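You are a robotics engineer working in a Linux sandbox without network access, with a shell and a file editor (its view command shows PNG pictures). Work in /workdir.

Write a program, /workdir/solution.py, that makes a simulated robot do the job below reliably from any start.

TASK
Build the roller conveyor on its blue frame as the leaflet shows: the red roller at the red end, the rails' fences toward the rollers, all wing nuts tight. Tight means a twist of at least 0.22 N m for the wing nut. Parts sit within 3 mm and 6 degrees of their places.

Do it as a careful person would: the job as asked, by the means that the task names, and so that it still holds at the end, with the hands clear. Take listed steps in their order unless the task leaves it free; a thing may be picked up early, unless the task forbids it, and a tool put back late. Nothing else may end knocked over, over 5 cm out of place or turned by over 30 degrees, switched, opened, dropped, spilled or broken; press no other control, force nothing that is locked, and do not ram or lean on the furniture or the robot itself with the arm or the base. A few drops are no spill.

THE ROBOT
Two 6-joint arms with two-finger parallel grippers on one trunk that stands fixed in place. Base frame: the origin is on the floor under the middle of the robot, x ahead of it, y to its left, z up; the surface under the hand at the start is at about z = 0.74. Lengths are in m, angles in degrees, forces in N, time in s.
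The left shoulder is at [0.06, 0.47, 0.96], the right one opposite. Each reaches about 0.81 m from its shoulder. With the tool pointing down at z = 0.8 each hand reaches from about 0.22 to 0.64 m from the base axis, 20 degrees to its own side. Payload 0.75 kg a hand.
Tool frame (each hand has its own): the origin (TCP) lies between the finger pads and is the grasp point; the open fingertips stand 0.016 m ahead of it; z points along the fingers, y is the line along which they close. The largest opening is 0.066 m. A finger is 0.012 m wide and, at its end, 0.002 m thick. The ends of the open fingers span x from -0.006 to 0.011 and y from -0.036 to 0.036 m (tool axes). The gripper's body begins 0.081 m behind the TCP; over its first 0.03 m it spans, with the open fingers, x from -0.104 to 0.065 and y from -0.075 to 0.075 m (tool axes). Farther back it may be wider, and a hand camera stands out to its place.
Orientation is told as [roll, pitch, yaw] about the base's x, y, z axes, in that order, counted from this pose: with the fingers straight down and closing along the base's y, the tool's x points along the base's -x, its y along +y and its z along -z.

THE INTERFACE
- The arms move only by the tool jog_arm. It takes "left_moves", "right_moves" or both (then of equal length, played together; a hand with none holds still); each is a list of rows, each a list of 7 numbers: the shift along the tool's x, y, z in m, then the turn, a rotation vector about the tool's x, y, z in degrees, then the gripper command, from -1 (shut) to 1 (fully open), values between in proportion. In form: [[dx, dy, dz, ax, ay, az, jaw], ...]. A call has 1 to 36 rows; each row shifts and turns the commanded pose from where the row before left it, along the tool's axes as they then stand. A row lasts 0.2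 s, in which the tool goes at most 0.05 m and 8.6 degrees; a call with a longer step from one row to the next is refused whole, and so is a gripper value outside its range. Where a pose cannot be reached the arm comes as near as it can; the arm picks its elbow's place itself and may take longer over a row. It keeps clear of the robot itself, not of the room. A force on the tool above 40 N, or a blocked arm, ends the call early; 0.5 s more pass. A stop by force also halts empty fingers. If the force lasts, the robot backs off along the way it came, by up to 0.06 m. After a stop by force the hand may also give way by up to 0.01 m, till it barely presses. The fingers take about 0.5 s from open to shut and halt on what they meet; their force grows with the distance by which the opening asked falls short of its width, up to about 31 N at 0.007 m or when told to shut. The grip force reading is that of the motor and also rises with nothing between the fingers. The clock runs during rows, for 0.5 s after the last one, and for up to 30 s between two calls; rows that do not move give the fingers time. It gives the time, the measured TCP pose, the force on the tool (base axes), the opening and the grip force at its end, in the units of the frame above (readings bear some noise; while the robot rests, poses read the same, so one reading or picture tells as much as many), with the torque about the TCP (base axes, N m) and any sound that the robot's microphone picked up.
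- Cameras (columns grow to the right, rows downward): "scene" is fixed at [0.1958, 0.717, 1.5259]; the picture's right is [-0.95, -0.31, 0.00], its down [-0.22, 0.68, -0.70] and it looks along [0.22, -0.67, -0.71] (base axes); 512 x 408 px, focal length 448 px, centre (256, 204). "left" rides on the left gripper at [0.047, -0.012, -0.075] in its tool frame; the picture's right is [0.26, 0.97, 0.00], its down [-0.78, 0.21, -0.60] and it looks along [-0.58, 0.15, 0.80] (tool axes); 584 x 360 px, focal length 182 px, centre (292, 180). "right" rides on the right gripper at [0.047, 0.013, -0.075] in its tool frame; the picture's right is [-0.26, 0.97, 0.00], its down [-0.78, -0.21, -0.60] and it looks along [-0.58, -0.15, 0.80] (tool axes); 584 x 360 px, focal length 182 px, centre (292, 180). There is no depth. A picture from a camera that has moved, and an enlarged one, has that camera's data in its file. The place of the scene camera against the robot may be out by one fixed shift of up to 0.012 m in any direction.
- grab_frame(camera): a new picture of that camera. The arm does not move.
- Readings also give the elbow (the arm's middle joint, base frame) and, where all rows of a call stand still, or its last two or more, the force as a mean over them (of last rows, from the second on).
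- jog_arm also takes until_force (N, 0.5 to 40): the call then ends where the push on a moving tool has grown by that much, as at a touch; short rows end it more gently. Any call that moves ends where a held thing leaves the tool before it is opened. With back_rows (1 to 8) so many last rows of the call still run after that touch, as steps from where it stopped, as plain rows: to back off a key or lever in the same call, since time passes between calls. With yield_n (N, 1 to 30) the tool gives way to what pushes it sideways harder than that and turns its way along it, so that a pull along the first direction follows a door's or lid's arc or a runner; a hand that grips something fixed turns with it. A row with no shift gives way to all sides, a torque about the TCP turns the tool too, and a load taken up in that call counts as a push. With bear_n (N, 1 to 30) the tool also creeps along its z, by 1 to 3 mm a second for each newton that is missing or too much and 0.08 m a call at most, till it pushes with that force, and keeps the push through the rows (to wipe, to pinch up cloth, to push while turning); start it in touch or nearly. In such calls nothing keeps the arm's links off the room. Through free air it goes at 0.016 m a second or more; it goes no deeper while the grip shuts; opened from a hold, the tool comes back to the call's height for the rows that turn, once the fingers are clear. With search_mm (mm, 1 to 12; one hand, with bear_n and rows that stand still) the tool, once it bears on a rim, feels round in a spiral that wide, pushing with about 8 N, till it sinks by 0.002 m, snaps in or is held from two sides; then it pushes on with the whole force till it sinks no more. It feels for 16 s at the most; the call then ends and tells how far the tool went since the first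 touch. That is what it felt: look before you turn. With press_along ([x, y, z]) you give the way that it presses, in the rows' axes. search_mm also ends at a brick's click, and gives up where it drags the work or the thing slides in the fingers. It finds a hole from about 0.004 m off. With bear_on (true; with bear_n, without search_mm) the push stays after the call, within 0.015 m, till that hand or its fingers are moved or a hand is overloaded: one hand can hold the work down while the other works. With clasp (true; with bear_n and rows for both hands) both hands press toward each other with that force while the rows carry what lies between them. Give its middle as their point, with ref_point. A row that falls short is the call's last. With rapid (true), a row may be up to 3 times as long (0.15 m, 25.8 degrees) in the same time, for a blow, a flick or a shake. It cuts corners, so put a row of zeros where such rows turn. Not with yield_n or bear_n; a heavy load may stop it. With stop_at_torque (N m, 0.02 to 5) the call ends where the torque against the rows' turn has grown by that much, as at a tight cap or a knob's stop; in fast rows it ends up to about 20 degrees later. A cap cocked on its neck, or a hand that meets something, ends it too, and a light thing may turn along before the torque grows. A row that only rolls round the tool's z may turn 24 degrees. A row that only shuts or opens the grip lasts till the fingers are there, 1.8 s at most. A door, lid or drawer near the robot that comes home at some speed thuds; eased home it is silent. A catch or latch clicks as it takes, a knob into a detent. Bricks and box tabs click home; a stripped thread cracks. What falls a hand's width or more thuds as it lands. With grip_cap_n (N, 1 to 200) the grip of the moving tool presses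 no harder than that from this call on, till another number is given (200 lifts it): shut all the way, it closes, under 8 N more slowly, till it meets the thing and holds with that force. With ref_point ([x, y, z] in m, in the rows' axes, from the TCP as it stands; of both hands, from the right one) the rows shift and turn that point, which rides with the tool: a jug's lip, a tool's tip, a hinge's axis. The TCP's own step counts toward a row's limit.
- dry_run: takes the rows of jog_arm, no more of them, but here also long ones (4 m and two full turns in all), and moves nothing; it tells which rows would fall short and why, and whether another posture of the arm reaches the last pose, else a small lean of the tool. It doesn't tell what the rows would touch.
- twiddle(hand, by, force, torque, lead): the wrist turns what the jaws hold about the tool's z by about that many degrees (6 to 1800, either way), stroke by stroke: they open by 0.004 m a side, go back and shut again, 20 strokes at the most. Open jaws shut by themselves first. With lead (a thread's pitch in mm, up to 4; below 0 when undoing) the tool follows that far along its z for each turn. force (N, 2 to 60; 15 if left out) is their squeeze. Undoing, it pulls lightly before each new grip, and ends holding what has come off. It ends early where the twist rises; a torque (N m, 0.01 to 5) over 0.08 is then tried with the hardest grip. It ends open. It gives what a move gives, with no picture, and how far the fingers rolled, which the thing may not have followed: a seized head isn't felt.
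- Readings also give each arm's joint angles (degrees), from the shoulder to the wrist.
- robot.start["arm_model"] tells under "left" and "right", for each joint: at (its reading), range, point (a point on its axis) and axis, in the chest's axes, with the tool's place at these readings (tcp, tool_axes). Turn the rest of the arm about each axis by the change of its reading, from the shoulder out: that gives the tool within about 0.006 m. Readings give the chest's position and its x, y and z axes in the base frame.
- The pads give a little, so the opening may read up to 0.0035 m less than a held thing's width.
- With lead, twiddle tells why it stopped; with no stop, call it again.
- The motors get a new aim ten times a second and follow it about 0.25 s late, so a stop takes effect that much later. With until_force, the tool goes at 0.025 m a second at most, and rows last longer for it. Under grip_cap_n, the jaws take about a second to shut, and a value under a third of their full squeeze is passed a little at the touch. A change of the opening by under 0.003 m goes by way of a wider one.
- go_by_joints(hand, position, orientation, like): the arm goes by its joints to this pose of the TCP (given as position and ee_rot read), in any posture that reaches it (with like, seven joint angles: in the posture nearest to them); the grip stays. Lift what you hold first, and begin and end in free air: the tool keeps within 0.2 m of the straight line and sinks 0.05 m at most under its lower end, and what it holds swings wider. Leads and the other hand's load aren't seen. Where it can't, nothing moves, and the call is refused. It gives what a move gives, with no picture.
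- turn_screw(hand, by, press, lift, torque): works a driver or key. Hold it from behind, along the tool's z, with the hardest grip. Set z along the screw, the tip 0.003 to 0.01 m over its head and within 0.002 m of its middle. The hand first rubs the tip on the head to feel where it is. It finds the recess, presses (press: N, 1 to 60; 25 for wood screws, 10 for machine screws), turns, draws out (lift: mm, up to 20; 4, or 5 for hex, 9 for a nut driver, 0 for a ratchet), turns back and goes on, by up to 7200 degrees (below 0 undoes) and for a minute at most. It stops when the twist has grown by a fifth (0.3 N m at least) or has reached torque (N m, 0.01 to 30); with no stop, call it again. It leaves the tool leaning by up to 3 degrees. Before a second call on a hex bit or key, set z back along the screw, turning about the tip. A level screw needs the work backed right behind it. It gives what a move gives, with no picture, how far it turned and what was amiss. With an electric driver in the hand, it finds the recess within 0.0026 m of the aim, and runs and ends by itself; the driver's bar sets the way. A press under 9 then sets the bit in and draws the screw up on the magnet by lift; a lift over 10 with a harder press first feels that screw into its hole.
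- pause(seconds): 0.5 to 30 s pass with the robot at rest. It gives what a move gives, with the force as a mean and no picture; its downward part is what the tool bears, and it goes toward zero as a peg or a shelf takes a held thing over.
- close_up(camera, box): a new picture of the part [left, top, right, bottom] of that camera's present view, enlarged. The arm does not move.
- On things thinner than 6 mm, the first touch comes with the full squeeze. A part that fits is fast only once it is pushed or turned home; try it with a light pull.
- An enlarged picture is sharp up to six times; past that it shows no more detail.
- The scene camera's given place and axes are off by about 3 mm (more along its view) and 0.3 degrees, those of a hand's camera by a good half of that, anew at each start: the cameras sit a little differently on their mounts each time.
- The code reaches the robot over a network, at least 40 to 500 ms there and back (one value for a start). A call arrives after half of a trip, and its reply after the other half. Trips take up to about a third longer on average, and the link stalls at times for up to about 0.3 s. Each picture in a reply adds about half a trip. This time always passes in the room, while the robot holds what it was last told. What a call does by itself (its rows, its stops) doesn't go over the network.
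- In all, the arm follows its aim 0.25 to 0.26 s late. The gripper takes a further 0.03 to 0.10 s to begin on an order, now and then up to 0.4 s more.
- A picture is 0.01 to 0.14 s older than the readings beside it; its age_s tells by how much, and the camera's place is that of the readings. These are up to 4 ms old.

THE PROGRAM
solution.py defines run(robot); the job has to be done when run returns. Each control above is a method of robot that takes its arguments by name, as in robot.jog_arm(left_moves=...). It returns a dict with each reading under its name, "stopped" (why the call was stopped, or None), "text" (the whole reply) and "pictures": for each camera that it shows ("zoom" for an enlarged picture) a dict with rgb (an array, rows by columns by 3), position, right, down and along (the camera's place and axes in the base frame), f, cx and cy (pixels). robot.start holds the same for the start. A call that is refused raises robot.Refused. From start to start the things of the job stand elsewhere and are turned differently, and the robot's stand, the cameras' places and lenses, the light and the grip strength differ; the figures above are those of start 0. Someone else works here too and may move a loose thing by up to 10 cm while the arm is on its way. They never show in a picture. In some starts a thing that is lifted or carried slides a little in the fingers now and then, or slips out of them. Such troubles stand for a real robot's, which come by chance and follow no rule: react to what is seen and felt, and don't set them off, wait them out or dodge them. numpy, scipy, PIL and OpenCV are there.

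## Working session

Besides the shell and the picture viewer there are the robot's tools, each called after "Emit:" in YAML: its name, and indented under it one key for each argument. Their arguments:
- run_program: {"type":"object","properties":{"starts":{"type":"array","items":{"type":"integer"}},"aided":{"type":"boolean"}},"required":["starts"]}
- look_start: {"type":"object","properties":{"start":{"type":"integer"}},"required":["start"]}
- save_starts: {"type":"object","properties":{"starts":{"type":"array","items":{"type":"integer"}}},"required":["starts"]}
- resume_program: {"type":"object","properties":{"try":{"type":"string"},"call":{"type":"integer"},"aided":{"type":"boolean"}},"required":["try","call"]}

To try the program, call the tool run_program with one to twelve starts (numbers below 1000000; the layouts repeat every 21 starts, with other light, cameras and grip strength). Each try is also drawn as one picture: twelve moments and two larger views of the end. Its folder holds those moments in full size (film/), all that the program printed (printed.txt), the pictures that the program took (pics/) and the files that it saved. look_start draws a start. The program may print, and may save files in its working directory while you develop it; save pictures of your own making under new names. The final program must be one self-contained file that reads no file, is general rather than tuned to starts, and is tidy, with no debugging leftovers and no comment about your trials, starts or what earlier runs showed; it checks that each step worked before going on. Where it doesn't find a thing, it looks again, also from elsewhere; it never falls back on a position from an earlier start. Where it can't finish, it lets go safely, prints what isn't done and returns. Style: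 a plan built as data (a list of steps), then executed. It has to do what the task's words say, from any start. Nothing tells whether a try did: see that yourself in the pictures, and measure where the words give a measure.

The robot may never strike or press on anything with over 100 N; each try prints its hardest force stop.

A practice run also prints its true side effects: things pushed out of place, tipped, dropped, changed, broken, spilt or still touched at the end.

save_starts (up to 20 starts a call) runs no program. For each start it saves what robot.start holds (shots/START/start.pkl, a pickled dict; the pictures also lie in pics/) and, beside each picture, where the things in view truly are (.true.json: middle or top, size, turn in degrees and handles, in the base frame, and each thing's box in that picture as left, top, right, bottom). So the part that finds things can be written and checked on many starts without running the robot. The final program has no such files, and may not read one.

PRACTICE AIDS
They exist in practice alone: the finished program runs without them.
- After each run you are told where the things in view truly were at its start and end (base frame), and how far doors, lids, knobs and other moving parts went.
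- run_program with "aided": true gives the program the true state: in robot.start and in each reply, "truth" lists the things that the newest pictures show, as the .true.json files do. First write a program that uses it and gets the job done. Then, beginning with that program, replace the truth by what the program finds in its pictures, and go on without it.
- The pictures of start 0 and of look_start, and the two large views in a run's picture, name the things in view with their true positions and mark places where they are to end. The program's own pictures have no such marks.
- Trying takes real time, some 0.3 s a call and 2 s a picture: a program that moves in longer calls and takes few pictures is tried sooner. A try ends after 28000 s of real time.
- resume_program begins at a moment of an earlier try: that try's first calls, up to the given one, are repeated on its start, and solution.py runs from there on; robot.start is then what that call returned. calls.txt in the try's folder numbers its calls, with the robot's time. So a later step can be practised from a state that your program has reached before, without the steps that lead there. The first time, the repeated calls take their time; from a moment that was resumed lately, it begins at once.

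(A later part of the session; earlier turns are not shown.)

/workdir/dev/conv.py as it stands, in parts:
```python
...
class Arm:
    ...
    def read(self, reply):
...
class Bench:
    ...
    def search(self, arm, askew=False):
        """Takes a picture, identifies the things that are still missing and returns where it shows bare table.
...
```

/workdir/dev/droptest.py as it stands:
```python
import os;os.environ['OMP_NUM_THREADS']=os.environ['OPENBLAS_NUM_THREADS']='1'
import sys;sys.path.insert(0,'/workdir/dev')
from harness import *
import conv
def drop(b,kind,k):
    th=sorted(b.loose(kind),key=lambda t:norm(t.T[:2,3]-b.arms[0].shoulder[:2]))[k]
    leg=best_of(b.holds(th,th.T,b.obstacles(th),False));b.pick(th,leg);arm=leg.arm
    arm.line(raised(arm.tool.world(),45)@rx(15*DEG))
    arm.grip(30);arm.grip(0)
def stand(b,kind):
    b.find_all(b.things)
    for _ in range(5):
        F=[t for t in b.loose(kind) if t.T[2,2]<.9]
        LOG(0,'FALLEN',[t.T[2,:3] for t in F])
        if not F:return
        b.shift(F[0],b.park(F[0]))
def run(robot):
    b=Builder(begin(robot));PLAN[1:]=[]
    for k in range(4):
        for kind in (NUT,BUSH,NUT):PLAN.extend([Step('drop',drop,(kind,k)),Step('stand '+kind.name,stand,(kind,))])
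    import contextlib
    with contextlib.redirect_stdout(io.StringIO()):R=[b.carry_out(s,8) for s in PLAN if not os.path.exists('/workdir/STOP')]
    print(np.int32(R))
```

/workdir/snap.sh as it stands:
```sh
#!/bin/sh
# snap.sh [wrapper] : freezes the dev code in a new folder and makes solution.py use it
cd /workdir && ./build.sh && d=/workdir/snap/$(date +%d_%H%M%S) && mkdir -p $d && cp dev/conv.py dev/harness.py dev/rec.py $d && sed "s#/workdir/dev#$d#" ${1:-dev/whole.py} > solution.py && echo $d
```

```bash
cd /workdir && export OMP_NUM_THREADS=1 OPENBLAS_NUM_THREADS=1 && sed -i 's/leg=best_of(b.holds(th,th.T,b.obstacles(th),False));b.pick/leg=best_of(b.holds(th,th.T,b.obstacles(th),False))._replace(goal=th.T);b.pick/' dev/droptest.py && ./snap.sh dev/droptest.py && cat solution.py | head -12; cat dev/dry.py
```

```text
/workdir/snap/23_011459
import os;os.environ['OMP_NUM_THREADS']=os.environ['OPENBLAS_NUM_THREADS']='1'
import sys;sys.path.insert(0,'/workdir/snap/23_011459')
from harness import *
import conv
def drop(b,kind,k):
    th=sorted(b.loose(kind),key=lambda t:norm(t.T[:2,3]-b.arms[0].shoulder[:2]))[k]
    leg=best_of(b.holds(th,th.T,b.obstacles(th),False))._replace(goal=th.T);b.pick(th,leg);arm=leg.arm
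    arm.line(raised(arm.tool.world(),45)@rx(15*DEG))
    arm.grip(30);arm.grip(0)
def stand(b,kind):
    b.find_all(b.things)
    for _ in range(5):
"""dry.py [-v] N|RUN ... : plans the whole job offline on synthetic layouts"""
import sys;sys.path.insert(0,'/workdir/dev')
from mapview import *
FR=[(511,69),(520,80),(510,80),(520,70),(530,90),(530,-30),(510,-30),(510,-20),(461,170),(510,-40),(520,-40),(510,60),(570,-30),(520,-50),(500,-30),(520,-20),(510,110),(520,110),(510,80),(560,20)]
ims=[]
class Dry(Builder):
    random=np.random.default_rng(0);variety=0
    def centre_rollers(s):s.txt+=' ctr'+str([round(float(min([99]+[l.cost for l in s.holds(r,r.world(),s.obstacles(r),True)])),1) for r in map(s.occupant,ROLLER_SEATS)])
    def pick(s,thing,leg):
        if not leg.arm:raise Trouble('no grip %s %s'%(thing.kind.name,thing.T[:2,3]))
        l=[round(np.arccos(-(thing.T@leg.hold)[2,2])/DEG),round(np.arccos(-(leg.goal@leg.hold)[2,2])/DEG)]
        LOG(0,'pick',thing.kind.name,thing.T[:2,3].round(),leg.arm.name,leg.cost,'lean',l,'w',leg.grip.width,leg.grip.cost,'to',leg.goal[:2,3].round())
        s.txt+=f' {thing.kind.name.split()[-1][:2]}{leg.arm.name[0].upper()}{l[0]}'+(f'/{l[1]}' if l[0]!=l[1] else '')+'!'*(leg.grip.cost>1)
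    def shift(s,thing,leg):s.pick(thing,leg);thing.T=leg.goal;s.txt+='*'
    def insert(s,thing,leg):thing.parent,thing.T=s.frame,inv(s.frame.T)@leg.goal
    start_nut=insert
    def tighten(s,t):pass
    def slide_frame(s,d):
        legs=[s.handhold(a,d) for a in s.arms]
        s.frame.T=s.frame.T@pose(x=d);s.txt+=f' <{d:.0f}'+''.join(f' c{l.cost:.1f}/{np.arccos(-l.hold[2,2])/DEG if l.arm else 99:.0f}' for l in legs)+'>'
        if not s.shown:ims.append(cv2.resize(mapimg(s),None,fx=.55,fy=.55,interpolation=cv2.INTER_AREA));s.shown=1
def synth(n):
    b=restore('/workdir/runs/012_start0/state_survey.pkl');x,y=FR[n];b.frame.T=pose(x,y);rng=np.random.default_rng(n)
    for t in b.things[1:]:t.known=False
    K={'saddle bush':BUSH,'steel roller':STEEL_ROLLER,'brake roller':RED_ROLLER,'guide rail':RAIL,'wing nut':NUT}
    for t in truth(n):
        k=K[t['name']];th=b.missing(k)[0];th.known=True
        th.T=pose(*np.array(t['centre'][:2])*1000)@rz((t['yaw']+(180 if k is RAIL else 90 if 'roller' in k.name else 0))*DEG)@k.rests[0]
    for th in b.missing(RED_ROLLER):
        R=sorted([t for t in b.known() if t.kind is STEEL_ROLLER],key=lambda t:t.T[0,3]);th.T=(R[0].T+R[1].T)/2;th.known=True
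    for th in b.missing(NUT):
        while 1:
            p=np.array([x+rng.uniform(-220,140),y+rng.uniform(-420,-190)])
            if min(t.shape.distance(apply(inv(t.T),[[*p,5]]))[0] for t in b.known())>38:break
        th.T=pose(*p)@rz(rng.uniform(0,3.14));th.known=True
    P=MAP_POINTS-[x,y]
    b.table=np.uint8((P[...,0]>-264)&(P[...,1]>-440)&~((P[...,0]>max([135]+[t.T[0,3]-x+25 for t in b.known() if abs(t.T[1,3]-y)<235]))&(abs(P[...,1])<215)))
    return b
if __name__=='__main__':
  G.level=0 if '-v' in sys.argv else -1
  for r in [a for a in sys.argv[1:] if a!='-v']:
    b=synth(int(r)) if r.isdigit() else restore(f'/workdir/runs/{r}/state_survey.pkl');b.__class__=Dry;b.chart();t=time.time();b.txt='';b.shown=0;b.home=b.frame.T[:3,3]
    try:
        for st in PLAN[1:-1]:getattr(b,st.action.__name__)(*st.arguments)
    except Trouble as e:b.txt+=f' TROUBLE {e}'
    print(r,'%.0fs'%(time.time()-t),b.txt,flush=True)
  if ims:sheet(ims,'/tmp/dry%s.png'%sys.argv[-1],cols=7)
```

Emit:
run_program:
  starts: [44,46,52,59]
  aided: true

```text
start 44: the program ran to its end; ended at 961 s after 647 calls; force stops 0; side effects: none; picture: runs/028_start44/film.png
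truly, at the start (base frame, m): saddle bush middle [0.297, -0.15, 0.754], turned -104.0 degrees; saddle bush middle [0.604, -0.251, 0.754], turned -120.0 degrees; saddle bush middle [0.484, -0.296, 0.754], turned 52.0 degrees; saddle bush middle [0.353, -0.292, 0.754], turned -49.0 degrees; saddle bush middle [0.381, -0.169, 0.754], turned 122.0 degrees; saddle bush middle [0.655, -0.037, 0.754], turned -24.0 degrees; saddle bush middle [0.432, -0.223, 0.754], turned 13.0 degrees; saddle bush middle [0.286, -0.109, 0.754], turned -17.0 degrees; steel roller middle [0.335, 0.355, 0.775], turned -1.0 degrees; steel roller middle [0.551, 0.351, 0.775], turned -1.0 degrees; steel roller middle [0.479, 0.352, 0.775], turned -1.0 degrees; brake roller middle [0.407, 0.353, 0.775], turned -1.0 degrees; guide rail middle [0.375, 0.094, 0.755], turned -87.0 degrees; guide rail middle [0.308, 0.091, 0.755], turned -90.0 degrees; wing nut middle [0.317, -0.211, 0.75], turned 100.0 degrees; wing nut middle [0.457, -0.174, 0.75], turned -154.0 degrees
truly, at the end (base frame, m): saddle bush middle [0.356, -0.259, 0.754], turned -179.0 degrees; saddle bush middle [0.604, -0.251, 0.754], turned -120.0 degrees; saddle bush middle [0.484, -0.296, 0.754], turned 52.0 degrees; saddle bush middle [0.285, -0.282, 0.754], turned 46.0 degrees; saddle bush middle [0.465, -0.123, 0.747], turned 112.0 degrees; saddle bush middle [0.655, -0.037, 0.754], turned -24.0 degrees; saddle bush middle [0.436, -0.222, 0.754], turned 15.0 degrees; saddle bush middle [0.265, -0.208, 0.754], turned -179.0 degrees; steel roller middle [0.335, 0.355, 0.775], turned -1.0 degrees; steel roller middle [0.551, 0.351, 0.775], turned -1.0 degrees; steel roller middle [0.479, 0.352, 0.775], turned -1.0 degrees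; brake roller middle [0.407, 0.353, 0.775], turned -1.0 degrees; guide rail middle [0.308, 0.091, 0.755], turned -90.0 degrees; wing nut middle [0.411, -0.24, 0.748], turned 121.0 degrees; wing nut middle [0.492, -0.141, 0.747], turned -54.0 degrees; wing nut middle [0.513, -0.229, 0.75], turned 8.0 degrees
[1 1 1 1 1 1 0 1 0 1 1 1 0 0 0 1 1 0 0 1 0 1 0 0 0]

start 46: the program did not end by itself; ended at 22875 s after 5160 calls; force stops 0; side effects: saddle on the floor; picture: runs/028_start46/film.png
truly, at the start (base frame, m): saddle bush middle [0.41, -0.213, 0.754], turned 94.0 degrees; saddle bush middle [0.528, -0.113, 0.754], turned -174.0 degrees; saddle bush middle [0.534, -0.176, 0.754], turned -120.0 degrees; saddle bush middle [0.363, -0.176, 0.754], turned -48.0 degrees; saddle bush middle [0.643, -0.33, 0.754], turned 94.0 degrees; saddle bush middle [0.414, -0.276, 0.754], turned -169.0 degrees; saddle bush middle [0.357, -0.228, 0.754], turned -173.0 degrees; saddle bush middle [0.287, -0.144, 0.754], turned -27.0 degrees; steel roller middle [0.392, 0.379, 0.775], turned -2.0 degrees; steel roller middle [0.608, 0.371, 0.775], turned -2.0 degrees; steel roller middle [0.536, 0.374, 0.775], turned -2.0 degrees; brake roller middle [0.464, 0.376, 0.775], turned -2.0 degrees; guide rail middle [0.379, 0.053, 0.755], turned -89.0 degrees; guide rail middle [0.327, 0.056, 0.755], turned 90.0 degrees; wing nut middle [0.461, -0.181, 0.75], turned 3.0 degrees; wing nut middle [0.413, -0.162, 0.75], turned -86.0 degrees
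truly, at the end (base frame, m): saddle bush middle [0.514, -0.22, 0.754], turned 73.0 degrees; saddle bush middle [0.528, -0.113, 0.754], turned -174.0 degrees; saddle bush middle [0.549, -0.179, 0.754], turned -96.0 degrees; saddle bush middle [0.363, -0.176, 0.754], turned -48.0 degrees; saddle bush middle [0.643, -0.33, 0.754], turned 94.0 degrees; saddle bush middle [0.531, -0.276, 0.747], turned 140.0 degrees; saddle bush middle [0.287, -0.144, 0.754], turned -27.0 degrees; steel roller middle [0.392, 0.379, 0.775], turned -2.0 degrees; steel roller middle [0.608, 0.371, 0.775], turned -2.0 degrees; steel roller middle [0.536, 0.374, 0.775], turned -2.0 degrees; brake roller middle [0.464, 0.376, 0.775], turned -2.0 degrees; guide rail middle [0.379, 0.053, 0.755], turned -89.0 degrees; guide rail middle [0.327, 0.056, 0.755], turned 90.0 degrees; wing nut middle [0.528, -0.19, 0.75], turned 57.0 degrees; wing nut middle [0.413, -0.162, 0.75], turned -86.0 degrees; wing nut middle [0.508, -0.274, 0.748], turned -94.0 degrees

start 52: the program ran to its end; ended at 6685 s after 1753 calls; force stops 2, the hardest at 57 N; side effects: saddle on the floor; saddle on the floor; wing nut on the floor; wing nut on the floor; picture: runs/028_start52/film.png
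truly, at the start (base frame, m): saddle bush middle [0.326, -0.288, 0.754], turned -133.0 degrees; saddle bush middle [0.4, -0.255, 0.754], turned 122.0 degrees; saddle bush middle [0.444, -0.302, 0.754], turned 114.0 degrees; saddle bush middle [0.416, -0.348, 0.754], turned -24.0 degrees; saddle bush middle [0.629, -0.073, 0.754], turned -109.0 degrees; saddle bush middle [0.397, -0.406, 0.754], turned 6.0 degrees; saddle bush middle [0.561, -0.353, 0.754], turned 16.0 degrees; saddle bush middle [0.326, -0.352, 0.754], turned -128.0 degrees; steel roller middle [0.378, 0.246, 0.775], turned 22.0 degrees; steel roller middle [0.578, 0.328, 0.775], turned 22.0 degrees; steel roller middle [0.511, 0.301, 0.775], turned 22.0 degrees; brake roller middle [0.444, 0.274, 0.775], turned 22.0 degrees; guide rail middle [0.36, -0.039, 0.755], turned -93.0 degrees; guide rail middle [0.294, -0.048, 0.755], turned -89.0 degrees; wing nut middle [0.292, -0.397, 0.75], turned -177.0 degrees; wing nut middle [0.545, -0.299, 0.75], turned 130.0 degrees
truly, at the end (base frame, m): saddle bush middle [0.326, -0.288, 0.754], turned -133.0 degrees; saddle bush middle [0.491, -0.209, 0.747], turned 123.0 degrees; saddle bush middle [0.444, -0.302, 0.754], turned 114.0 degrees; saddle bush middle [0.416, -0.348, 0.754], turned -24.0 degrees; saddle bush middle [0.629, -0.073, 0.754], turned -109.0 degrees; saddle bush middle [0.562, -0.39, 0.754], turned 0.0 degrees; steel roller middle [0.378, 0.246, 0.775], turned 22.0 degrees; steel roller middle [0.578, 0.328, 0.775], turned 22.0 degrees; steel roller middle [0.511, 0.301, 0.775], turned 22.0 degrees; brake roller middle [0.444, 0.274, 0.775], turned 22.0 degrees; guide rail middle [0.36, -0.039, 0.755], turned -93.0 degrees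; guide rail middle [0.294, -0.048, 0.755], turned -89.0 degrees; wing nut middle [0.287, -0.463, 0.007], turned 79.0 degrees; wing nut middle [0.545, -0.3, 0.75], turned 1.0 degrees; wing nut middle [0.602, -0.345, 0.75], turned -91.0 degrees; conveyor frame middle [0.51, -0.03, 0.779], turned -90.0 degrees
[1 1 1 1 0 1 1 1 0 1 0 1 0 0 0 1 0 0 0 0 0 1 0 0 0]

start 59: the program ran to its end; ended at 19246 s after 4941 calls; force stops 1, the hardest at 40 N; side effects: saddle on the floor; saddle on the floor; wing nut on the floor; picture: runs/028_start59/film.png
truly, at the start (base frame, m): saddle bush middle [0.302, -0.247, 0.754], turned -47.0 degrees; saddle bush middle [0.675, -0.209, 0.754], turned -14.0 degrees; saddle bush middle [0.349, -0.137, 0.754], turned 10.0 degrees; saddle bush middle [0.476, -0.272, 0.754], turned 62.0 degrees; saddle bush middle [0.416, -0.162, 0.754], turned 19.0 degrees; saddle bush middle [0.298, -0.135, 0.754], turned -2.0 degrees; saddle bush middle [0.626, -0.236, 0.754], turned -161.0 degrees; steel roller middle [0.322, 0.429, 0.775], turned -2.0 degrees; steel roller middle [0.538, 0.421, 0.775], turned -2.0 degrees; steel roller middle [0.466, 0.424, 0.775], turned -2.0 degrees; brake roller middle [0.394, 0.426, 0.775], turned -2.0 degrees; guide rail middle [0.362, 0.07, 0.755], turned -89.0 degrees; guide rail middle [0.289, 0.075, 0.755], turned -86.0 degrees; wing nut middle [0.503, -0.158, 0.75], turned 7.0 degrees; wing nut middle [0.421, -0.107, 0.75], turned 144.0 degrees; wing nut middle [0.574, -0.133, 0.75], turned -2.0 degrees
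truly, at the end (base frame, m): saddle bush middle [0.675, -0.209, 0.754], turned -14.0 degrees; saddle bush middle [0.538, -0.232, 0.754], turned 180.0 degrees; saddle bush middle [0.375, -0.233, 0.754], turned -1.0 degrees; saddle bush middle [0.416, -0.162, 0.754], turned 19.0 degrees; saddle bush middle [0.298, -0.135, 0.754], turned -2.0 degrees; saddle bush middle [0.626, -0.236, 0.754], turned -161.0 degrees; steel roller middle [0.322, 0.429, 0.775], turned -2.0 degrees; steel roller middle [0.538, 0.421, 0.775], turned -2.0 degrees; steel roller middle [0.466, 0.424, 0.775], turned -2.0 degrees; brake roller middle [0.394, 0.426, 0.775], turned -2.0 degrees; guide rail middle [0.362, 0.07, 0.755], turned -89.0 degrees; guide rail middle [0.289, 0.075, 0.755], turned -86.0 degrees; wing nut middle [0.463, -0.178, 0.75], turned 138.0 degrees; wing nut middle [0.486, -0.231, 0.75], turned 1.0 degrees; wing nut middle [0.428, -0.213, 0.75], turned 137.0 degrees; wing nut middle [0.818, -0.657, 0.01], turned 98.0 degrees
[1 1 1 1 1 1 0 1 0 1 1 1 0 0 0 1 0 1 0 0 0 1 0 0 0]
```

```bash
cd /workdir; cat lg.sh; for r in 44; do echo == $r; grep -E '^0 ' runs/028_start$r/log.txt | grep -v STATE | cut -c1-170 | head -150; done; du -sh runs; df -h /workdir | tail -1; ps aux --sort=-%cpu | head -5
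```

```text
#!/bin/sh
# lg.sh RUN first last [regex]
grep -v STATE /workdir/runs/$1/log.txt | awk -v a=${2:-0} -v b=${3:-99999} '$2>=a && $2<=b' | grep -E "^0${4:+|$4}" | grep -v "STEP.* 0$" | sed 's/np.float64//g;s/  */ /g;s/saddle //;s/guide //g;s/wing //g;s/array//g;s/\[ /[/g;s/\. / /g;s/\.\]/]/g'| cut -c3-${W:-150}
== 44
0 0 0s STEP 0 find the frame and the parts 0
0 110 139s STEP 1 drop 0
0 110 139s pick wing nut [ 316. -213.    0.] right cost 0.01 lean 0 w 16 to [ 316. -213.    0.]
0 127 164s STEP 2 stand wing nut 0
0 132 170s FALLEN [array([-0.  ,  0.83, -0.56])]
0 132 170s pick wing nut [ 372. -217.   13.] right cost 8.00 lean 23 w 9 to [ 372. -228.    8.]
0 148 203s TROUBLE the wing nut is not where it was thought to be
0 148 203s STEP 2 stand wing nut 1
0 154 211s FALLEN [array([ 0.  ,  0.83, -0.56])]
0 154 211s pick wing nut [ 375. -233.   13.] right cost 7.33 lean 35 w 11 to [ 372. -228.    8.]
0 169 237s FALLEN [array([ 0.26,  0.97, -0.  ])]
0 169 237s pick wing nut [ 369. -228.    8.] right cost 4.61 lean 20 w 9 to [ 372. -228.    4.]
0 188 264s TROUBLE the wing nut is not where it was thought to be
0 188 264s STEP 2 stand wing nut 2
0 194 272s FALLEN []
0 194 272s STEP 3 drop 0
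0 194 272s pick saddle bush [ 351. -295.    0.] right cost 0.06 lean 0 w 14 to [ 351. -295.    0.]
0 209 294s STEP 4 stand saddle bush 0
0 214 301s FALLEN [array([0., 1., 0.])]
0 214 301s pick saddle bush [ 279. -358.    7.] right cost 3.37 lean 25 w 26 to [ 282. -282.    3.]
0 229 328s FALLEN [array([0.  , 0.47, 0.88])]
0 229 328s pick saddle bush [ 286. -287.    3.] right cost 0.79 lean 2 w 26 to [ 282. -282.    3.]
0 233 340s TROUBLE the saddle bush is not where it was thought to be
0 233 340s STEP 4 stand saddle bush 1
0 239 350s FALLEN []
0 239 350s STEP 5 drop 0
0 239 350s pick wing nut [ 368. -225.    0.] right cost 0.01 lean 0 w 16 to [ 368. -225.    0.]
0 250 369s STEP 6 stand wing nut 0
0 255 374s FALLEN [array([-0.26,  0.97, -0.  ])]
0 255 374s pick wing nut [ 400. -249.    8.] None
0 255 374s TROUBLE the wing nut cannot be gripped
0 255 374s STEP 6 stand wing nut 1
0 257 383s FALLEN [array([-0.26,  0.97, -0.  ])]
0 257 383s pick wing nut [ 400. -249.    8.] None
0 257 383s TROUBLE the wing nut cannot be gripped
0 257 383s STEP 6 stand wing nut 2
0 259 385s FALLEN [array([-0.26,  0.97, -0.  ])]
0 259 385s pick wing nut [ 400. -249.    8.] None
0 259 385s TROUBLE the wing nut cannot be gripped
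0 259 385s STEP 6 stand wing nut 3
0 261 387s FALLEN [array([-0.26,  0.97, -0.  ])]
0 261 387s pick wing nut [ 400. -249.    8.] None
0 261 387s TROUBLE the wing nut cannot be gripped
0 261 387s STEP 6 stand wing nut 4
0 263 389s FALLEN [array([-0.26,  0.97, -0.  ])]
0 263 389s pick wing nut [ 400. -249.    8.] None
0 263 389s TROUBLE the wing nut cannot be gripped
0 263 389s STEP 6 stand wing nut 5
0 265 391s FALLEN [array([-0.26,  0.97, -0.  ])]
0 265 391s pick wing nut [ 400. -249.    8.] None
0 265 391s TROUBLE the wing nut cannot be gripped
0 265 391s STEP 6 stand wing nut 6
0 267 393s FALLEN [array([-0.26,  0.97, -0.  ])]
0 267 393s pick wing nut [ 400. -249.    8.] None
0 267 393s TROUBLE the wing nut cannot be gripped
0 267 393s STEP 6 stand wing nut 7
0 269 395s FALLEN [array([-0.26,  0.97, -0.  ])]
0 269 395s pick wing nut [ 400. -249.    8.] None
0 269 395s TROUBLE the wing nut cannot be gripped
0 269 395s STEP 7 drop 0
0 269 395s pick wing nut [ 453. -179.    0.] right cost 0.01 lean 0 w 16 to [ 453. -179.    0.]
0 279 409s STEP 8 stand wing nut 0
0 284 413s FALLEN [array([ 0.  ,  0.84, -0.54]), array([-0.26,  0.97, -0.  ])]
0 284 413s pick wing nut [ 470. -230.   13.] right cost 7.58 lean 34 w 11 to [ 462. -174.    8.]
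0 301 442s FALLEN [array([0.26, 0.97, 0.  ]), array([-0.26,  0.97, -0.  ])]
0 301 442s pick wing nut [ 463. -175.    8.] right cost 4.58 lean 33 w 9 to [ 462. -174.    4.]
0 319 470s TROUBLE the wing nut is not where it was thought to be
0 319 470s STEP 8 stand wing nut 1
0 325 479s FALLEN [array([-0.26,  0.97, -0.  ])]
0 325 479s pick wing nut [ 401. -249.    8.] None
0 325 479s TROUBLE the wing nut cannot be gripped
0 325 479s STEP 8 stand wing nut 2
0 327 486s FALLEN [array([-0.26,  0.97, -0.  ])]
0 327 486s pick wing nut [ 401. -249.    8.] None
0 327 486s TROUBLE the wing nut cannot be gripped
0 327 486s STEP 8 stand wing nut 3
0 329 488s FALLEN [array([-0.26,  0.97, -0.  ])]
0 329 488s pick wing nut [ 401. -249.    8.] None
0 329 488s TROUBLE the wing nut cannot be gripped
0 329 488s STEP 8 stand wing nut 4
0 331 490s FALLEN [array([-0.26,  0.97, -0.  ])]
0 331 490s pick wing nut [ 401. -249.    8.] None
0 331 490s TROUBLE the wing nut cannot be gripped
0 331 490s STEP 8 stand wing nut 5
0 333 492s FALLEN [array([-0.26,  0.97, -0.  ])]
0 333 492s pick wing nut [ 401. -249.    8.] None
0 333 492s TROUBLE the wing nut cannot be gripped
0 333 492s STEP 8 stand wing nut 6
0 335 494s FALLEN [array([-0.26,  0.97, -0.  ])]
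0 335 494s pick wing nut [ 401. -249.    8.] None
0 335 494s TROUBLE the wing nut cannot be gripped
0 335 494s STEP 8 stand wing nut 7
0 337 496s FALLEN [array([-0.26,  0.97, -0.  ])]
0 337 496s pick wing nut [ 401. -249.    8.] None
0 337 496s TROUBLE the wing nut cannot be gripped
0 337 496s STEP 9 drop 0
0 337 496s pick saddle bush [ 298. -152.    0.] right cost 0.00 lean 0 w 14 to [ 298. -152.    0.]
0 350 515s STEP 10 stand saddle bush 0
0 355 520s FALLEN [array([-0.,  0., -1.])]
0 355 520s pick saddle bush [ 353. -173.   27.] right cost 5.71 lean 0 w 26 to [ 336. -192.   27.]
0 369 546s FALLEN [array([-0.,  0., -1.])]
0 369 546s pick saddle bush [ 336. -192.   28.] right cost 8.31 lean 45 w 14 to [ 354. -264.   13.]
0 371 555s TROUBLE the right arm was stopped: out of reach
0 371 555s STEP 10 stand saddle bush 1
0 374 563s FALLEN [array([-0.,  0., -1.])]
0 374 563s pick saddle bush [ 336. -192.   28.] right cost 8.31 lean 45 w 14 to [ 354. -264.   13.]
0 375 574s TROUBLE the right arm was stopped: out of reach
0 375 574s STEP 10 stand saddle bush 2
0 378 582s FALLEN [array([-0.,  0., -1.])]
0 378 582s pick saddle bush [ 336. -192.   28.] right cost 8.54 lean 45 w 14 to [ 354. -228.   13.]
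0 379 591s TROUBLE the right arm was stopped: out of reach
0 379 591s STEP 10 stand saddle bush 3
0 382 600s FALLEN [array([-0.,  0., -1.])]
0 382 600s pick saddle bush [ 336. -192.   28.] right cost 9.38 lean 45 w 14 to [ 336. -156.   13.]
0 383 609s TROUBLE the right arm was stopped: out of reach
0 383 609s STEP 10 stand saddle bush 4
0 386 618s FALLEN [array([-0.,  0., -1.])]
0 386 618s pick saddle bush [ 336. -192.   28.] right cost 9.56 lean 45 w 26 to [ 354. -264.    7.]
0 400 644s FALLEN [array([ 0., -1.,  0.])]
0 400 644s pick saddle bush [ 356. -266.    7.] right cost 3.28 lean 40 w 26 to [ 354. -264.    3.]
0 416 672s TROUBLE the saddle bush is not where it was thought to be
0 416 672s STEP 10 stand saddle bush 5
0 422 682s FALLEN []
0 422 682s STEP 11 drop 0
0 422 682s pick wing nut [ 459. -173.   -0.] right cost 0.06 lean 0 w 16 to [ 459. -173.   -0.]
0 434 705s STEP 12 stand wing nut 0
0 439 712s FALLEN [array([-0.  ,  0.83, -0.56]), array([-0.26,  0.97, -0.  ])]
0 439 712s pick wing nut [ 485. -152.   13.] None
0 439 712s TROUBLE the wing nut cannot be gripped
0 439 712s STEP 12 stand wing nut 1
0 441 719s FALLEN [array([-0.  ,  0.83, -0.56]), array([-0.26,  0.97, -0.  ])]
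0 441 719s pick wing nut [ 485. -152.   13.] None
0 441 719s TROUBLE the wing nut cannot be gripped
0 441 719s STEP 12 stand wing nut 2
0 443 721s FALLEN [array([-0.  ,  0.83, -0.56]), array([-0.26,  0.97, -0.  ])]
0 443 721s pick wing nut [ 485. -152.   13.] None
0 443 721s TROUBLE the wing nut cannot be gripped
0 443 721s STEP 12 stand wing nut 3
0 445 723s FALLEN [array([-0.  ,  0.83, -0.56]), array([-0.26,  0.97, -0.  ])]
0 445 723s pick wing nut [ 485. -152.   13.] None
0 445 723s TROUBLE the wing nut cannot be gripped
0 445 723s STEP 12 stand wing nut 4
0 447 724s FALLEN [array([-0.  ,  0.83, -0.56]), array([-0.26,  0.97, -0.  ])]
0 447 724s pick wing nut [ 485. -152.   13.] None
0 447 724s TROUBLE the wing nut cannot be gripped
0 447 724s STEP 12 stand wing nut 5
0 449 726s FALLEN [array([-0.  ,  0.83, -0.56]), array([-0.26,  0.97, -0.  ])]
0 449 726s pick wing nut [ 485. -152.   13.] None
0 449 726s TROUBLE the wing nut cannot be gripped
0 449 726s STEP 12 stand wing nut 6
21G	runs
/dev/vda        252G   22G   60G  28% /
USER       PID %CPU %MEM    VSZ   RSS TTY      STAT START   TIME COMMAND
root         1  0.5  0.3  66504 14444 ?        S<Ll Dec22   6:10 /process_api --firecracker-init --addr 0.0.0.0:2024 --max-ws-buffer-size 32768 --block-local-connections --log-vsock-port 5002 --control-vsock-port 5001 --listen-vsock-port 2024 --tcp-readiness-only --auth-required
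root      9616  0.1  0.0      0     0 ?        I    09:10   0:00 [kdamond.0]
root      9569  0.0  0.0      0     0 ?        I    09:10   0:00 [kworker/1:2-events]
```

```bash
cd /workdir && export OMP_NUM_THREADS=1 OPENBLAS_NUM_THREADS=1; cat dev/rec.py; head -c 600 runs/025_start71/calls.txt; echo; for r in 44 46 52 59; do echo == $r; grep TROUBLE runs/028_start$r/log.txt | cut -d' ' -f4- | cut -c1-110| sort | uniq -c | sort -rn | head -12; done; (timeout 900 python dev/dry.py 0 1 2 3 4 5 6 7 8 9 > /tmp/dryA.txt 2>&1 &) ; (timeout 900 python dev/dry.py 10 11 12 13 14 15 16 17 18 19 > /tmp/dryB.txt 2>&1 &)
```

```text
"""dev only: records calls, replays logs"""
import pickle, glob, os, time, numpy as np
from PIL import Image
class Rec:
    def __init__(s,robot):
        s.robot=robot;s.start=robot.start;s.Refused=robot.Refused;s.n=0;s.f=open('calls.pkl','wb')
        s.put(('start',0,{},robot.start))
    def put(s,e):pickle.dump(e,s.f);s.f.flush()
    def note(s,kind,**kw):s.put((kind,s.n,kw,None))
    def __getattr__(s,name):
        if name.startswith('__'):raise AttributeError(name)
        def call(**kw):
            r=getattr(s.robot,name)(**kw);s.n+=1
            if 'clock' in r:s.clock=r['clock']
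            lean={k:v for k,v in r.items() if k!='pictures'}
            lean['pictures']={c:{k:v for k,v in p.items() if k!='rgb'} for c,p in (r.get('pictures') or {}).items()}
            s.put((name,s.n,kw,lean));return r
        return call
def load(run):
    L=[];f=open(f'/workdir/runs/{run}/calls.pkl','rb')
    while 1:
        try:L.append(pickle.load(f))
        except Exception:return L
def rgb(run,n):
    if run not in _idx:
        fs=sorted(glob.glob(f'/workdir/runs/{run}/pics/*.png'),key=lambda f:int(os.path.basename(f).split('_')[0]))
        ns=[e[1] for e in load(run) if e[0] in('grab_frame','close_up')]
        _idx[run]=dict(zip(ns[::-1],fs[::-1]))
    return np.array(Image.open(_idx[run][n]).convert('RGB'))
_idx={}
def picture(run,e):
    return {**list(e[3]['pictures'].values())[0],'rgb':rgb(run,e[1])}
def sheet(ims,out='/tmp/m.png',cols=3):
    h=max(i.shape[0] for i in ims);w=max(i.shape[1] for i in ims);cols=min(cols,len(ims))
    W=np.zeros((h*-(-len(ims)//cols),w*cols,3),np.uint8)
    for k,im in enumerate(ims):W[k//cols*h:k//cols*h+im.shape[0],k%cols*w:k%cols*w+im.shape[1]]=im
    Image.fromarray(W).save(out)
1 3.7 s jog_arm
2 5.6 s jog_arm
3 5.9 s grab_frame
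4 10.3 s jog_arm
5 10.5 s grab_frame
6 16.5 s jog_arm
7 16.7 s grab_frame
8 18.9 s jog_arm
9 19.1 s close_up
10 20.9 s jog_arm
11 21.1 s close_up
12 24.8 s jog_arm
13 25.0 s grab_frame
14 27.3 s close_up
15 28.5 s close_up
16 29.5 s close_up
17 30.5 s close_up
18 31.5 s close_up
19 32.6 s close_up
20 33.5 s close_up
21 34.3 s close_up
22 35.2 s close_up
23 36.1 s close_up
24 37.0 s close_up
25 37.9 s close_up
26 38.9 s close_up
27 39.7 s close_up
28 40.6 s close_up
29 41.5 s close_up
30 42.4 s close_up
31 43.3 s close_up
32 44.2 s close_up
33 
== 44
     79 TROUBLE the wing nut cannot be gripped
      8 TROUBLE the saddle bush cannot be gripped
      4 TROUBLE the right arm was stopped: out of reach
      3 TROUBLE the wing nut is not where it was thought to be
      3 TROUBLE the saddle bush is not where it was thought to be
== 46
     28 TROUBLE a wing nut is not found
      7 TROUBLE the wing nut is not where it was thought to be
== 52
     75 TROUBLE the wing nut cannot be gripped
     28 TROUBLE the saddle bush cannot be gripped
      4 TROUBLE the saddle bush is not where it was thought to be
      4 TROUBLE a wing nut is not found
      3 TROUBLE the wing nut is not where it was thought to be
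      1 TROUBLE the right arm was stopped: stopped in row 2 (right hand): the force on the tool passed its limit at 57
      1 TROUBLE the right arm was stopped: stopped in row 2 (right hand): the force on the tool passed its limit at 53
      1 TROUBLE a saddle bush is not found
== 59
     50 TROUBLE the wing nut cannot be gripped
     27 TROUBLE a wing nut is not found
     12 TROUBLE the saddle bush cannot be gripped
      5 TROUBLE the wing nut is not where it was thought to be
      4 TROUBLE the saddle bush is not where it was thought to be
      2 TROUBLE a saddle bush is not found
      1 TROUBLE the left arm was stopped: stopped in row 2 (left hand): the force on the tool passed its limit at 40 N
```

```bash
cd /workdir && for r in 46 52 59; do echo == $r; grep -E '^0 ' runs/028_start$r/log.txt | grep -E 'STATE|not found|stopped' | cut -c1-110 | head -24; done
```

```text
== 46
0 129 196s STATE 0 01:18:54
0 142 221s STATE 1 01:19:08
0 175 285s STATE 2 01:19:54
0 186 305s STATE 3 01:20:06
0 227 386s STATE 4 01:21:00
0 240 407s STATE 5 01:21:13
0 389 1101s TROUBLE a wing nut is not found
0 542 1838s TROUBLE a wing nut is not found
0 694 2588s TROUBLE a wing nut is not found
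0 844 3393s TROUBLE a wing nut is not found
0 994 4206s TROUBLE a wing nut is not found
0 1146 4952s TROUBLE a wing nut is not found
0 1297 5716s TROUBLE a wing nut is not found
0 1314 5809s STATE 6 03:38:28
0 1328 5853s STATE 7 03:38:43
0 1372 5934s STATE 8 03:39:41
0 1386 5960s STATE 9 03:39:53
0 1403 6011s STATE 10 03:41:45
0 1417 6066s STATE 11 03:41:58
0 1686 7310s TROUBLE a wing nut is not found
0 1954 8598s TROUBLE a wing nut is not found
0 2105 9305s TROUBLE a wing nut is not found
0 2258 9996s TROUBLE a wing nut is not found
0 2529 11255s TROUBLE a wing nut is not found
== 52
0 114 146s STATE 0 01:18:09
0 128 168s STATE 1 01:18:21
0 169 296s STATE 2 01:21:31
0 188 345s STATE 3 01:22:01
0 411 1313s TROUBLE a saddle bush is not found
0 447 1430s STATE 5 01:49:36
0 461 1459s TROUBLE the right arm was stopped: stopped in row 2 (right hand): the force on the tool passed its
0 476 1481s TROUBLE the right arm was stopped: stopped in row 2 (right hand): the force on the tool passed its
0 509 1546s STATE 6 01:51:52
0 521 1566s STATE 7 01:52:07
0 691 2230s STATE 9 02:10:08
0 823 2756s STATE 11 02:23:15
0 991 3546s TROUBLE a wing nut is not found
0 1136 4301s TROUBLE a wing nut is not found
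0 1282 4998s TROUBLE a wing nut is not found
0 1428 5751s TROUBLE a wing nut is not found
0 1598 6492s STATE 15 03:56:34
0 1684 6592s STATE 21 03:58:13
== 59
0 111 150s STATE 0 01:18:12
0 131 194s STATE 1 01:18:45
0 159 240s STATE 2 01:19:22
0 172 262s STATE 3 01:19:34
0 302 781s STATE 4 01:33:28
0 317 825s STATE 5 01:33:51
0 456 1382s TROUBLE a wing nut is not found
0 597 2034s TROUBLE a wing nut is not found
0 738 2698s TROUBLE a wing nut is not found
0 881 3440s TROUBLE a wing nut is not found
0 963 3800s STATE 7 02:51:08
0 1030 3909s STATE 9 02:52:43
0 1061 3964s STATE 10 02:53:35
0 1077 3990s STATE 11 02:53:49
0 1219 4607s TROUBLE a wing nut is not found
0 1360 5241s TROUBLE a wing nut is not found
0 1502 5913s TROUBLE a wing nut is not found
0 1649 6589s TROUBLE a wing nut is not found
0 1790 7209s TROUBLE a wing nut is not found
0 1932 7831s TROUBLE a wing nut is not found
0 2073 8467s TROUBLE a wing nut is not found
0 2220 9098s TROUBLE a wing nut is not found
0 2360 9663s TROUBLE a wing nut is not found
0 2502 10262s TROUBLE a wing nut is not found
```

```bash
cd /workdir && awk '$2>=240 && $2<=389' runs/028_start46/log.txt | grep -E 'identify' | sed 's/  */ /g;s/saddle //;s/wing //;s/\[ /[/g' | awk '{$1="";$4="";print}' | cut -c1-135 | head -70; echo; awk '$2>=1297 && $2<=1314' runs/028_start46/log.txt | grep -E 'identify|FALLEN' | sed 's/  */ /g' | cut -c1-150; cat /tmp/dryA.txt /tmp/dryB.txt | cut -c1-260
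```

```text
 245 414s  bush [531.52 -286.01 7. ] up [0. 1. 0.] [0.82 0.89 0.92] sh 0.51 other 0.52 126
 246 414s  nut [648.58 -376.38 0. ] up [0. 0. 1.] [0.32 0.34 0.36] sh 0.71 other 0.34 126
 247 414s  bush [435. -372. 0.] up [0. 0. 1.] [0.25 0.25 0.25] sh 1.00 other 0.24 126
 250 431s  bush [527.63 -284.55 7. ] up [0. 1. 0.] [0.85 0.88 0.98] sh 0.62 other 0.39 126
 251 431s  bush [438.37 -367.62 4.09] up [-0.01 0.87 0.49] [0.21 0.23 0.29] sh 1.00 other 0.23 126
 252 431s  bush [281.18 -366.76 3.8 ] up [0.01 0.87 0.49] [0.18 0.19 0.25] sh 1.00 other 0.19 126
 255 452s  nut [437.66 -71. 55. ] up [0. 0. 1.] [0.51 0.52 0.55] sh 0.66 other 0.51 378
 256 452s  bush [583.03 46.21 12.67] up [-0.95 0.31 -0. ] [0.57 0.57 0.57] sh 0.54 other 0.45 378
 257 452s  bush [584.09 -16.96 0.35] up [0. -0.31 0.95] [0.42 0.44 0.45] sh 0.62 other 0.42 378
 260 481s  bush [531.45 -288.41 7. ] up [0. 1. 0.] [0.83 0.87 0.93] sh 0.55 other 0.46 126
 261 481s  bush [560.95 -378.85 -1.06] up [0.06 -0.3 0.95] [0.18 0.18 0.22] sh 1.00 other 0.18 126
 262 481s  bush [567.9 -378.95 -0.31] up [0.01 -0.3 0.96] [0.22 0.24 0.25] sh 1.00 other 0.24 126
 265 500s  bush [568.83 -62.65 27. ] up [0. 0. 1.] [0.5 0.5 0.53] sh 0.74 other 0.50 378
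 266 500s  nut [649.01 -125.07 13.77] up [-0.12 0.7 -0.7 ] [0.46 0.48 0.59] sh 1.00 other 0.48 126
 269 519s  nut [454.59 195.97 7.79] up [0.3 0.95 -0.03] [0.67 0.7 0.73] sh 0.27 other 0.73 378
 270 519s  nut [432.7 135.78 39.56] up [0. 0.83 -0.56] [0.5 0.54 0.74] sh 0.76 other 0.74 378
 271 519s  nut [439.93 64.29 39.56] up [0. 0.83 -0.56] [0.7 0.73 0.8 ] sh 0.40 other 0.80 378
 274 555s  bush [334.03 -382.61 7. ] up [0. 1. 0.] [0.39 0.41 0.51] sh 1.00 other 0.39 126
 275 555s  bush [284.15 -377.87 7. ] up [0. 1. 0.] [0.35 0.36 0.36] sh 0.90 other 0.31 126
 276 555s  nut [322.05 -380.58 0. ] up [0. 0. 1.] [0.38 0.38 0.39] sh 1.00 other 0.38 126
 279 575s  bush [407.08 -407.26 12.85] up [-1. 0. 0.] [0.31 0.34 0.36] sh 1.00 other 0.30 126
 280 575s  bush [461.1 -388.18 7. ] up [0. 1. 0.] [0.22 0.23 0.23] sh 1.00 other 0.22 126
 281 575s  bush [432. -408. 27.3] up [0. 0. -1.] [0.28 0.29 0.32] sh 1.00 other 0.29 126
 284 596s  bush [527.51 -285.54 7. ] up [0. 1. 0.] [0.81 0.91 0.92] sh 0.60 other 0.45 126
 285 596s  bush [629.65 -360.44 -1.78] up [-0.2 0.13 0.97] [0.28 0.29 0.36] sh 0.89 other 0.29 126
 286 596s  nut [581.35 -28.16 12.56] up [0. 0.83 -0.56] [0.65 0.68 0.72] sh 0.27 other 0.60 378
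 289 616s  nut [667.25 -152.31 12.56] up [0. 0.83 -0.56] [0.33 0.34 0.35] sh 1.00 other 0.32 126
 290 616s  bush [700.26 -366.29 7. ] up [0. 1. 0.] [0.23 0.23 0.23] sh 1.00 other 0.23 126
 291 616s  nut [703.12 -141.24 12.56] up [0. 0.83 -0.56] [0.26 0.26 0.27] sh 1.00 other 0.26 126
 294 635s  bush [526.55 -288.45 7. ] up [0. 1. 0.] [0.85 0.88 0.94] sh 0.68 other 0.46 126
 295 635s  bush [579.8 -55.77 5.57] up [-0. 0.93 0.36] [0.58 0.67 0.72] sh 0.38 other 0.67 378
 296 635s  nut [660.84 -143.3 12.56] up [0. 0.83 -0.56] [0.44 0.44 0.51] sh 1.00 other 0.35 126
 299 657s  nut [431.31 -53.97 55. ] up [0. 0. 1.] [0.36 0.38 0.41] sh 0.85 other 0.38 378
 300 657s  bush [554.1 -60.5 67.85] up [-1. 0. 0.] [0.47 0.48 0.48] sh 1.00 other 0.48 378
 301 657s  bush [450. -27. 27.3] up [0. 0. -1.] [0.65 0.87 1. ] sh 0.25 other 1.00 378
 305 702s  nut [415.88 223.5 35.1 ] up [0.26 0.97 0. ] [0.53 0.53 0.53] sh 0.62 other 0.53 378
 308 718s  nut [452.21 221.58 10.69] up [0.28 0.96 0. ] [0.57 0.57 0.76] sh 0.35 other 0.57 378
 309 718s  nut [413.87 193.3 55. ] up [0. 0. 1.] [0.41 0.56 0.79] sh 1.00 other 0.79 378
 310 718s  bush [449.6 179.04 12.81] up [-0.94 0.3 0.18] [0.45 0.47 0.77] sh 0.32 other 0.47 378
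 313 751s  nut [361.7 529.63 8.1 ] up [-0.26 0.97 0. ] [0.28 0.28 0.29] sh 1.00 other 0.23 126
 314 751s  bush [486.07 685.46 12.85] up [-1. 0. 0.] [0.63 0.66 0.67] sh 1.00 other 0.42 126
 315 751s  nut [461.86 757.2 0. ] up [0. 0. 1.] [0.34 0.35 0.35] sh 1.00 other 0.35 126
 318 772s  nut [345.41 637.64 8.1 ] up [0.26 0.97 0. ] [0.4 0.41 0.41] sh 1.00 other 0.29 126
 319 772s  bush [591. 69. 27.3] up [0. 0. -1.] [0.39 0.41 0.41] sh 0.34 other 0.41 378
 320 772s  bush [590.14 143.54 27.74] up [-0. -0.07 -1. ] [0.72 0.73 0.76] sh 0.35 other 0.70 378
 323 799s  bush [694.17 279.69 7. ] up [0. 1. 0.] [0.37 0.38 0.47] sh 1.00 other 0.38 126
 324 799s  nut [744.03 263.43 0. ] up [0. 0. 1.] [0.42 0.47 0.52] sh 0.46 other 0.42 126
 325 799s  bush [717. 264. 27.3] up [0. 0. -1.] [0.35 0.37 0.39] sh 0.96 other 0.37 126
 328 816s  bush [593.97 -10.29 7. ] up [0. 1. 0.] [0.44 0.49 0.54] sh 0.30 other 0.41 378
 329 816s  bush [591. 174. 0.] up [0. 0. 1.] [0.56 0.61 0.62] sh 0.26 other 0.44 378
 330 816s  bush [593.97 66.85 7. ] up [0. 1. 0.] [0.83 0.84 0.85] sh 0.26 other 0.85 378
 338 868s  bush [376.87 -395.5 12.85] up [-1. 0. 0.] [0.41 0.44 0.44] sh 1.00 other 0.38 126
 339 868s  nut [300.64 -393.01 12.56] up [0. 0.83 -0.56] [0.22 0.22 0.23] sh 1.00 other 0.22 126
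 340 868s  bush [361.06 -374.91 12.85] up [-1. 0. 0.] [0.37 0.38 0.39] sh 1.00 other 0.36 126
 343 888s  nut [395.75 -416.43 9.19] up [0.28 0.94 -0.21] [0.38 0.38 0.41] sh 1.00 other 0.38 126
 344 888s  bush [372.41 -405.52 7. ] up [0. 1. 0.] [0.28 0.34 0.35] sh 1.00 other 0.28 126
 345 888s  bush [330. -402. 0.] up [0. 0. 1.] [0.27 0.27 0.32] sh 0.70 other 0.27 126
 348 906s  nut [672.91 -153.73 12.56] up [0. 0.83 -0.56] [0.39 0.4 0.42] sh 1.00 other 0.33 126
 349 906s  bush [532.8 -289.98 7. ] up [0. 1. 0.] [0.81 0.82 0.86] sh 0.74 other 0.60 126
 350 906s  bush [643.98 -375.2 16.11] up [-0.97 0.25 0.04] [0.47 0.47 0.52] sh 0.91 other 0.47 126
 353 924s  bush [527.52 -290.03 7. ] up [0. 1. 0.] [0.81 0.91 0.91] sh 0.81 other 0.57 126
 354 924s  bush [778.3 -394.46 12.85] up [-1. 0. 0.] [0.4 0.4 0.42] sh 1.00 other 0.40 126
 355 924s  bush [670.72 -381.02 12.85] up [-1. 0. 0.] [0.28 0.31 0.32] sh 1.00 other 0.28 126
 358 945s  bush [666. -141. 0.] up [0. 0. 1.] [0.34 0.37 0.41] sh 1.00 other 0.37 126
 361 954s  nut [651.34 -131.07 11.28] up [0.13 0.73 -0.67] [0.39 0.4 0.42] sh 1.00 other 0.40 126
 365 969s  nut [432.76 226.54 8.55] up [-0.23 0.97 -0.02] [0.54 0.54 0.79] sh 0.41 other 0.79 378
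 368 986s  bush [441.95 267.63 67.85] up [-1. 0. 0.] [0.35 0.35 0.35] sh 1.00 other 0.35 378
 369 986s  nut [434.05 218.61 0. ] up [0. 0. 1.] [0.46 0.48 0.49] sh 0.32 other 0.48 378
 370 986s  bush [424.97 263.52 67.85] up [-1. 0. 0.] [0.37 0.38 0.38] sh 1.00 other 0.36 378
 373 1022s  nut [389.5 568.28 8.1 ] up [0.26 0.97 0. ] [0.42 0.43 0.46] sh 1.00 other 0.35 126

1 1297 5716s identify wing nut [574.9 88.17 55. ] up [0. 0. 1.] [0.75 0.85 0.87] sh 1.00 other 0.87 378
1 1303 5764s identify saddle bush [ 531.62 -285.86 7. ] up [0. 1. 0.] [0.83 0.92 0.93] sh 0.50 other 0.40 126
1 1304 5764s identify saddle bush [ 630.11 -361.85 12.85] up [-1. 0. 0.] [0.33 0.35 0.36] sh 1.00 other 0.33 126
1 1305 5764s identify saddle bush [ 435. -372. 0.] up [0. 0. 1.] [0.24 0.24 0.25] sh 1.00 other 0.24 126
1 1308 5785s identify saddle bush [ 527.64 -287.64 7. ] up [0. 1. 0.] [0.87 0.87 0.97] sh 0.62 other 0.49 126
1 1309 5785s identify wing nut [ 518.13 -380.39 8.1 ] up [-0.26 0.97 0. ] [0.18 0.19 0.2 ] sh 1.00 other 0.18 126
1 1310 5785s identify saddle bush [ 426.96 -371.57 10.28] up [-0.87 -0.49 -0.01] [0.24 0.24 0.25] sh 1.00 other 0.24 126
1 1313 5809s identify saddle bush [590.32 27.04 -0.58] up [ 0.03 -0.32 0.95] [0.43 0.47 0.78] sh 0.32 other 0.43 378
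1 1314 5809s identify wing nut [436.98 -8.08 1.05] up [0.06 0.13 0.99] [0.63 0.67 0.69] sh 0.42 other 0.63 378
0 1314 5809s FALLEN []
```

```bash
cd /workdir && grep -c "is not found" runs/02[1-6]_*/log.txt | grep -v ':0'; cat > /tmp/ms.py <<'E'
import re,glob,numpy as np
rows=[]
for f in glob.glob('/workdir/runs/02[2-8]_*/log.txt'):
    last=None;L=open(f).read().split('\n')
    for i,l in enumerate(L):
        m=re.search(r'match \[\s*([-\d.]+)\s+([-\d.]+)\s*\] ([\d.]+)',l)
        if m:last=[float(x) for x in m.groups()]
        m=re.search(r'identify (saddle bush|wing nut) \[(.*?)\] up \[(.*?)\] \[(.*?)\] sh ([\d.]+) other ([\d.]+) (\d+)',l)
        if m and last and int(m[7])>100:
            rows.append(last+[float(m[4].split()[-1]),float(m[5]),float(m[6]),int(m[7])]);last=None
R=np.array(rows);print(len(R))
for n in (126,378):
    A=R[R[:,6]==n];good=(A[:,3]>.8)&(A[:,4]>.4)
    print(n,len(A),good.sum())
    print(' good match pct',np.percentile(A[good,2],[0,2,5,10,25,50,90]))
    print(' bad  match pct',np.percentile(A[~good,2],[10,25,50,75,90,98]))
E
python /tmp/ms.py; cat /tmp/dryA.txt /tmp/dryB.txt | cut -c1-300
```

```text
runs/024_start50/log.txt:1
5573
126 3386 356
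 good match pct [0.39 0.42 0.42 0.44 0.47 0.65 0.85]
 bad  match pct [0.39 0.4  0.41 0.59 0.62 0.73]
378 2187 147
 good match pct [0.43   0.4492 0.46   0.47   0.52   0.56   0.654 ]
 bad  match pct [0.48 0.53 0.59 0.65 0.69 0.73]
0 15s  raL0* raL0* <-64 c0.0/0 c0.1/0> buR0 buR20 buR10 buR20* buL20 buR25 buR20* buL10 buR10* buL10 buR10* buL10 nuR5* nuL5* nuR5* nuL5* roL0/10 roL0 roL0 roL15/18 raL15 raL0 nuL0 nuL0 <-80 c0.4/0 c0.4/0> nuR0 nuR0 <129 c0.7/10 c0.3/0> ctr[0.5, 0.5, 0.1, 0.0]
10 10s  raL5* raR0* <-120 c0.0/0 c0.0/0> buR0 buR0 buR0 buR5 buR0 buR15 buR10 buR30!* buL5 nuR10* nuL5* nuR15* nuL0* roL5/11* roR7/5* roL10/18 roL0/10 roL0 roR0 raR10 raL5 nuL0 nuL0 nuR0 nuR0 <105 c0.3/0 c0.5/5> ctr[0.0, 0.3, 1.1, 0.2]
```

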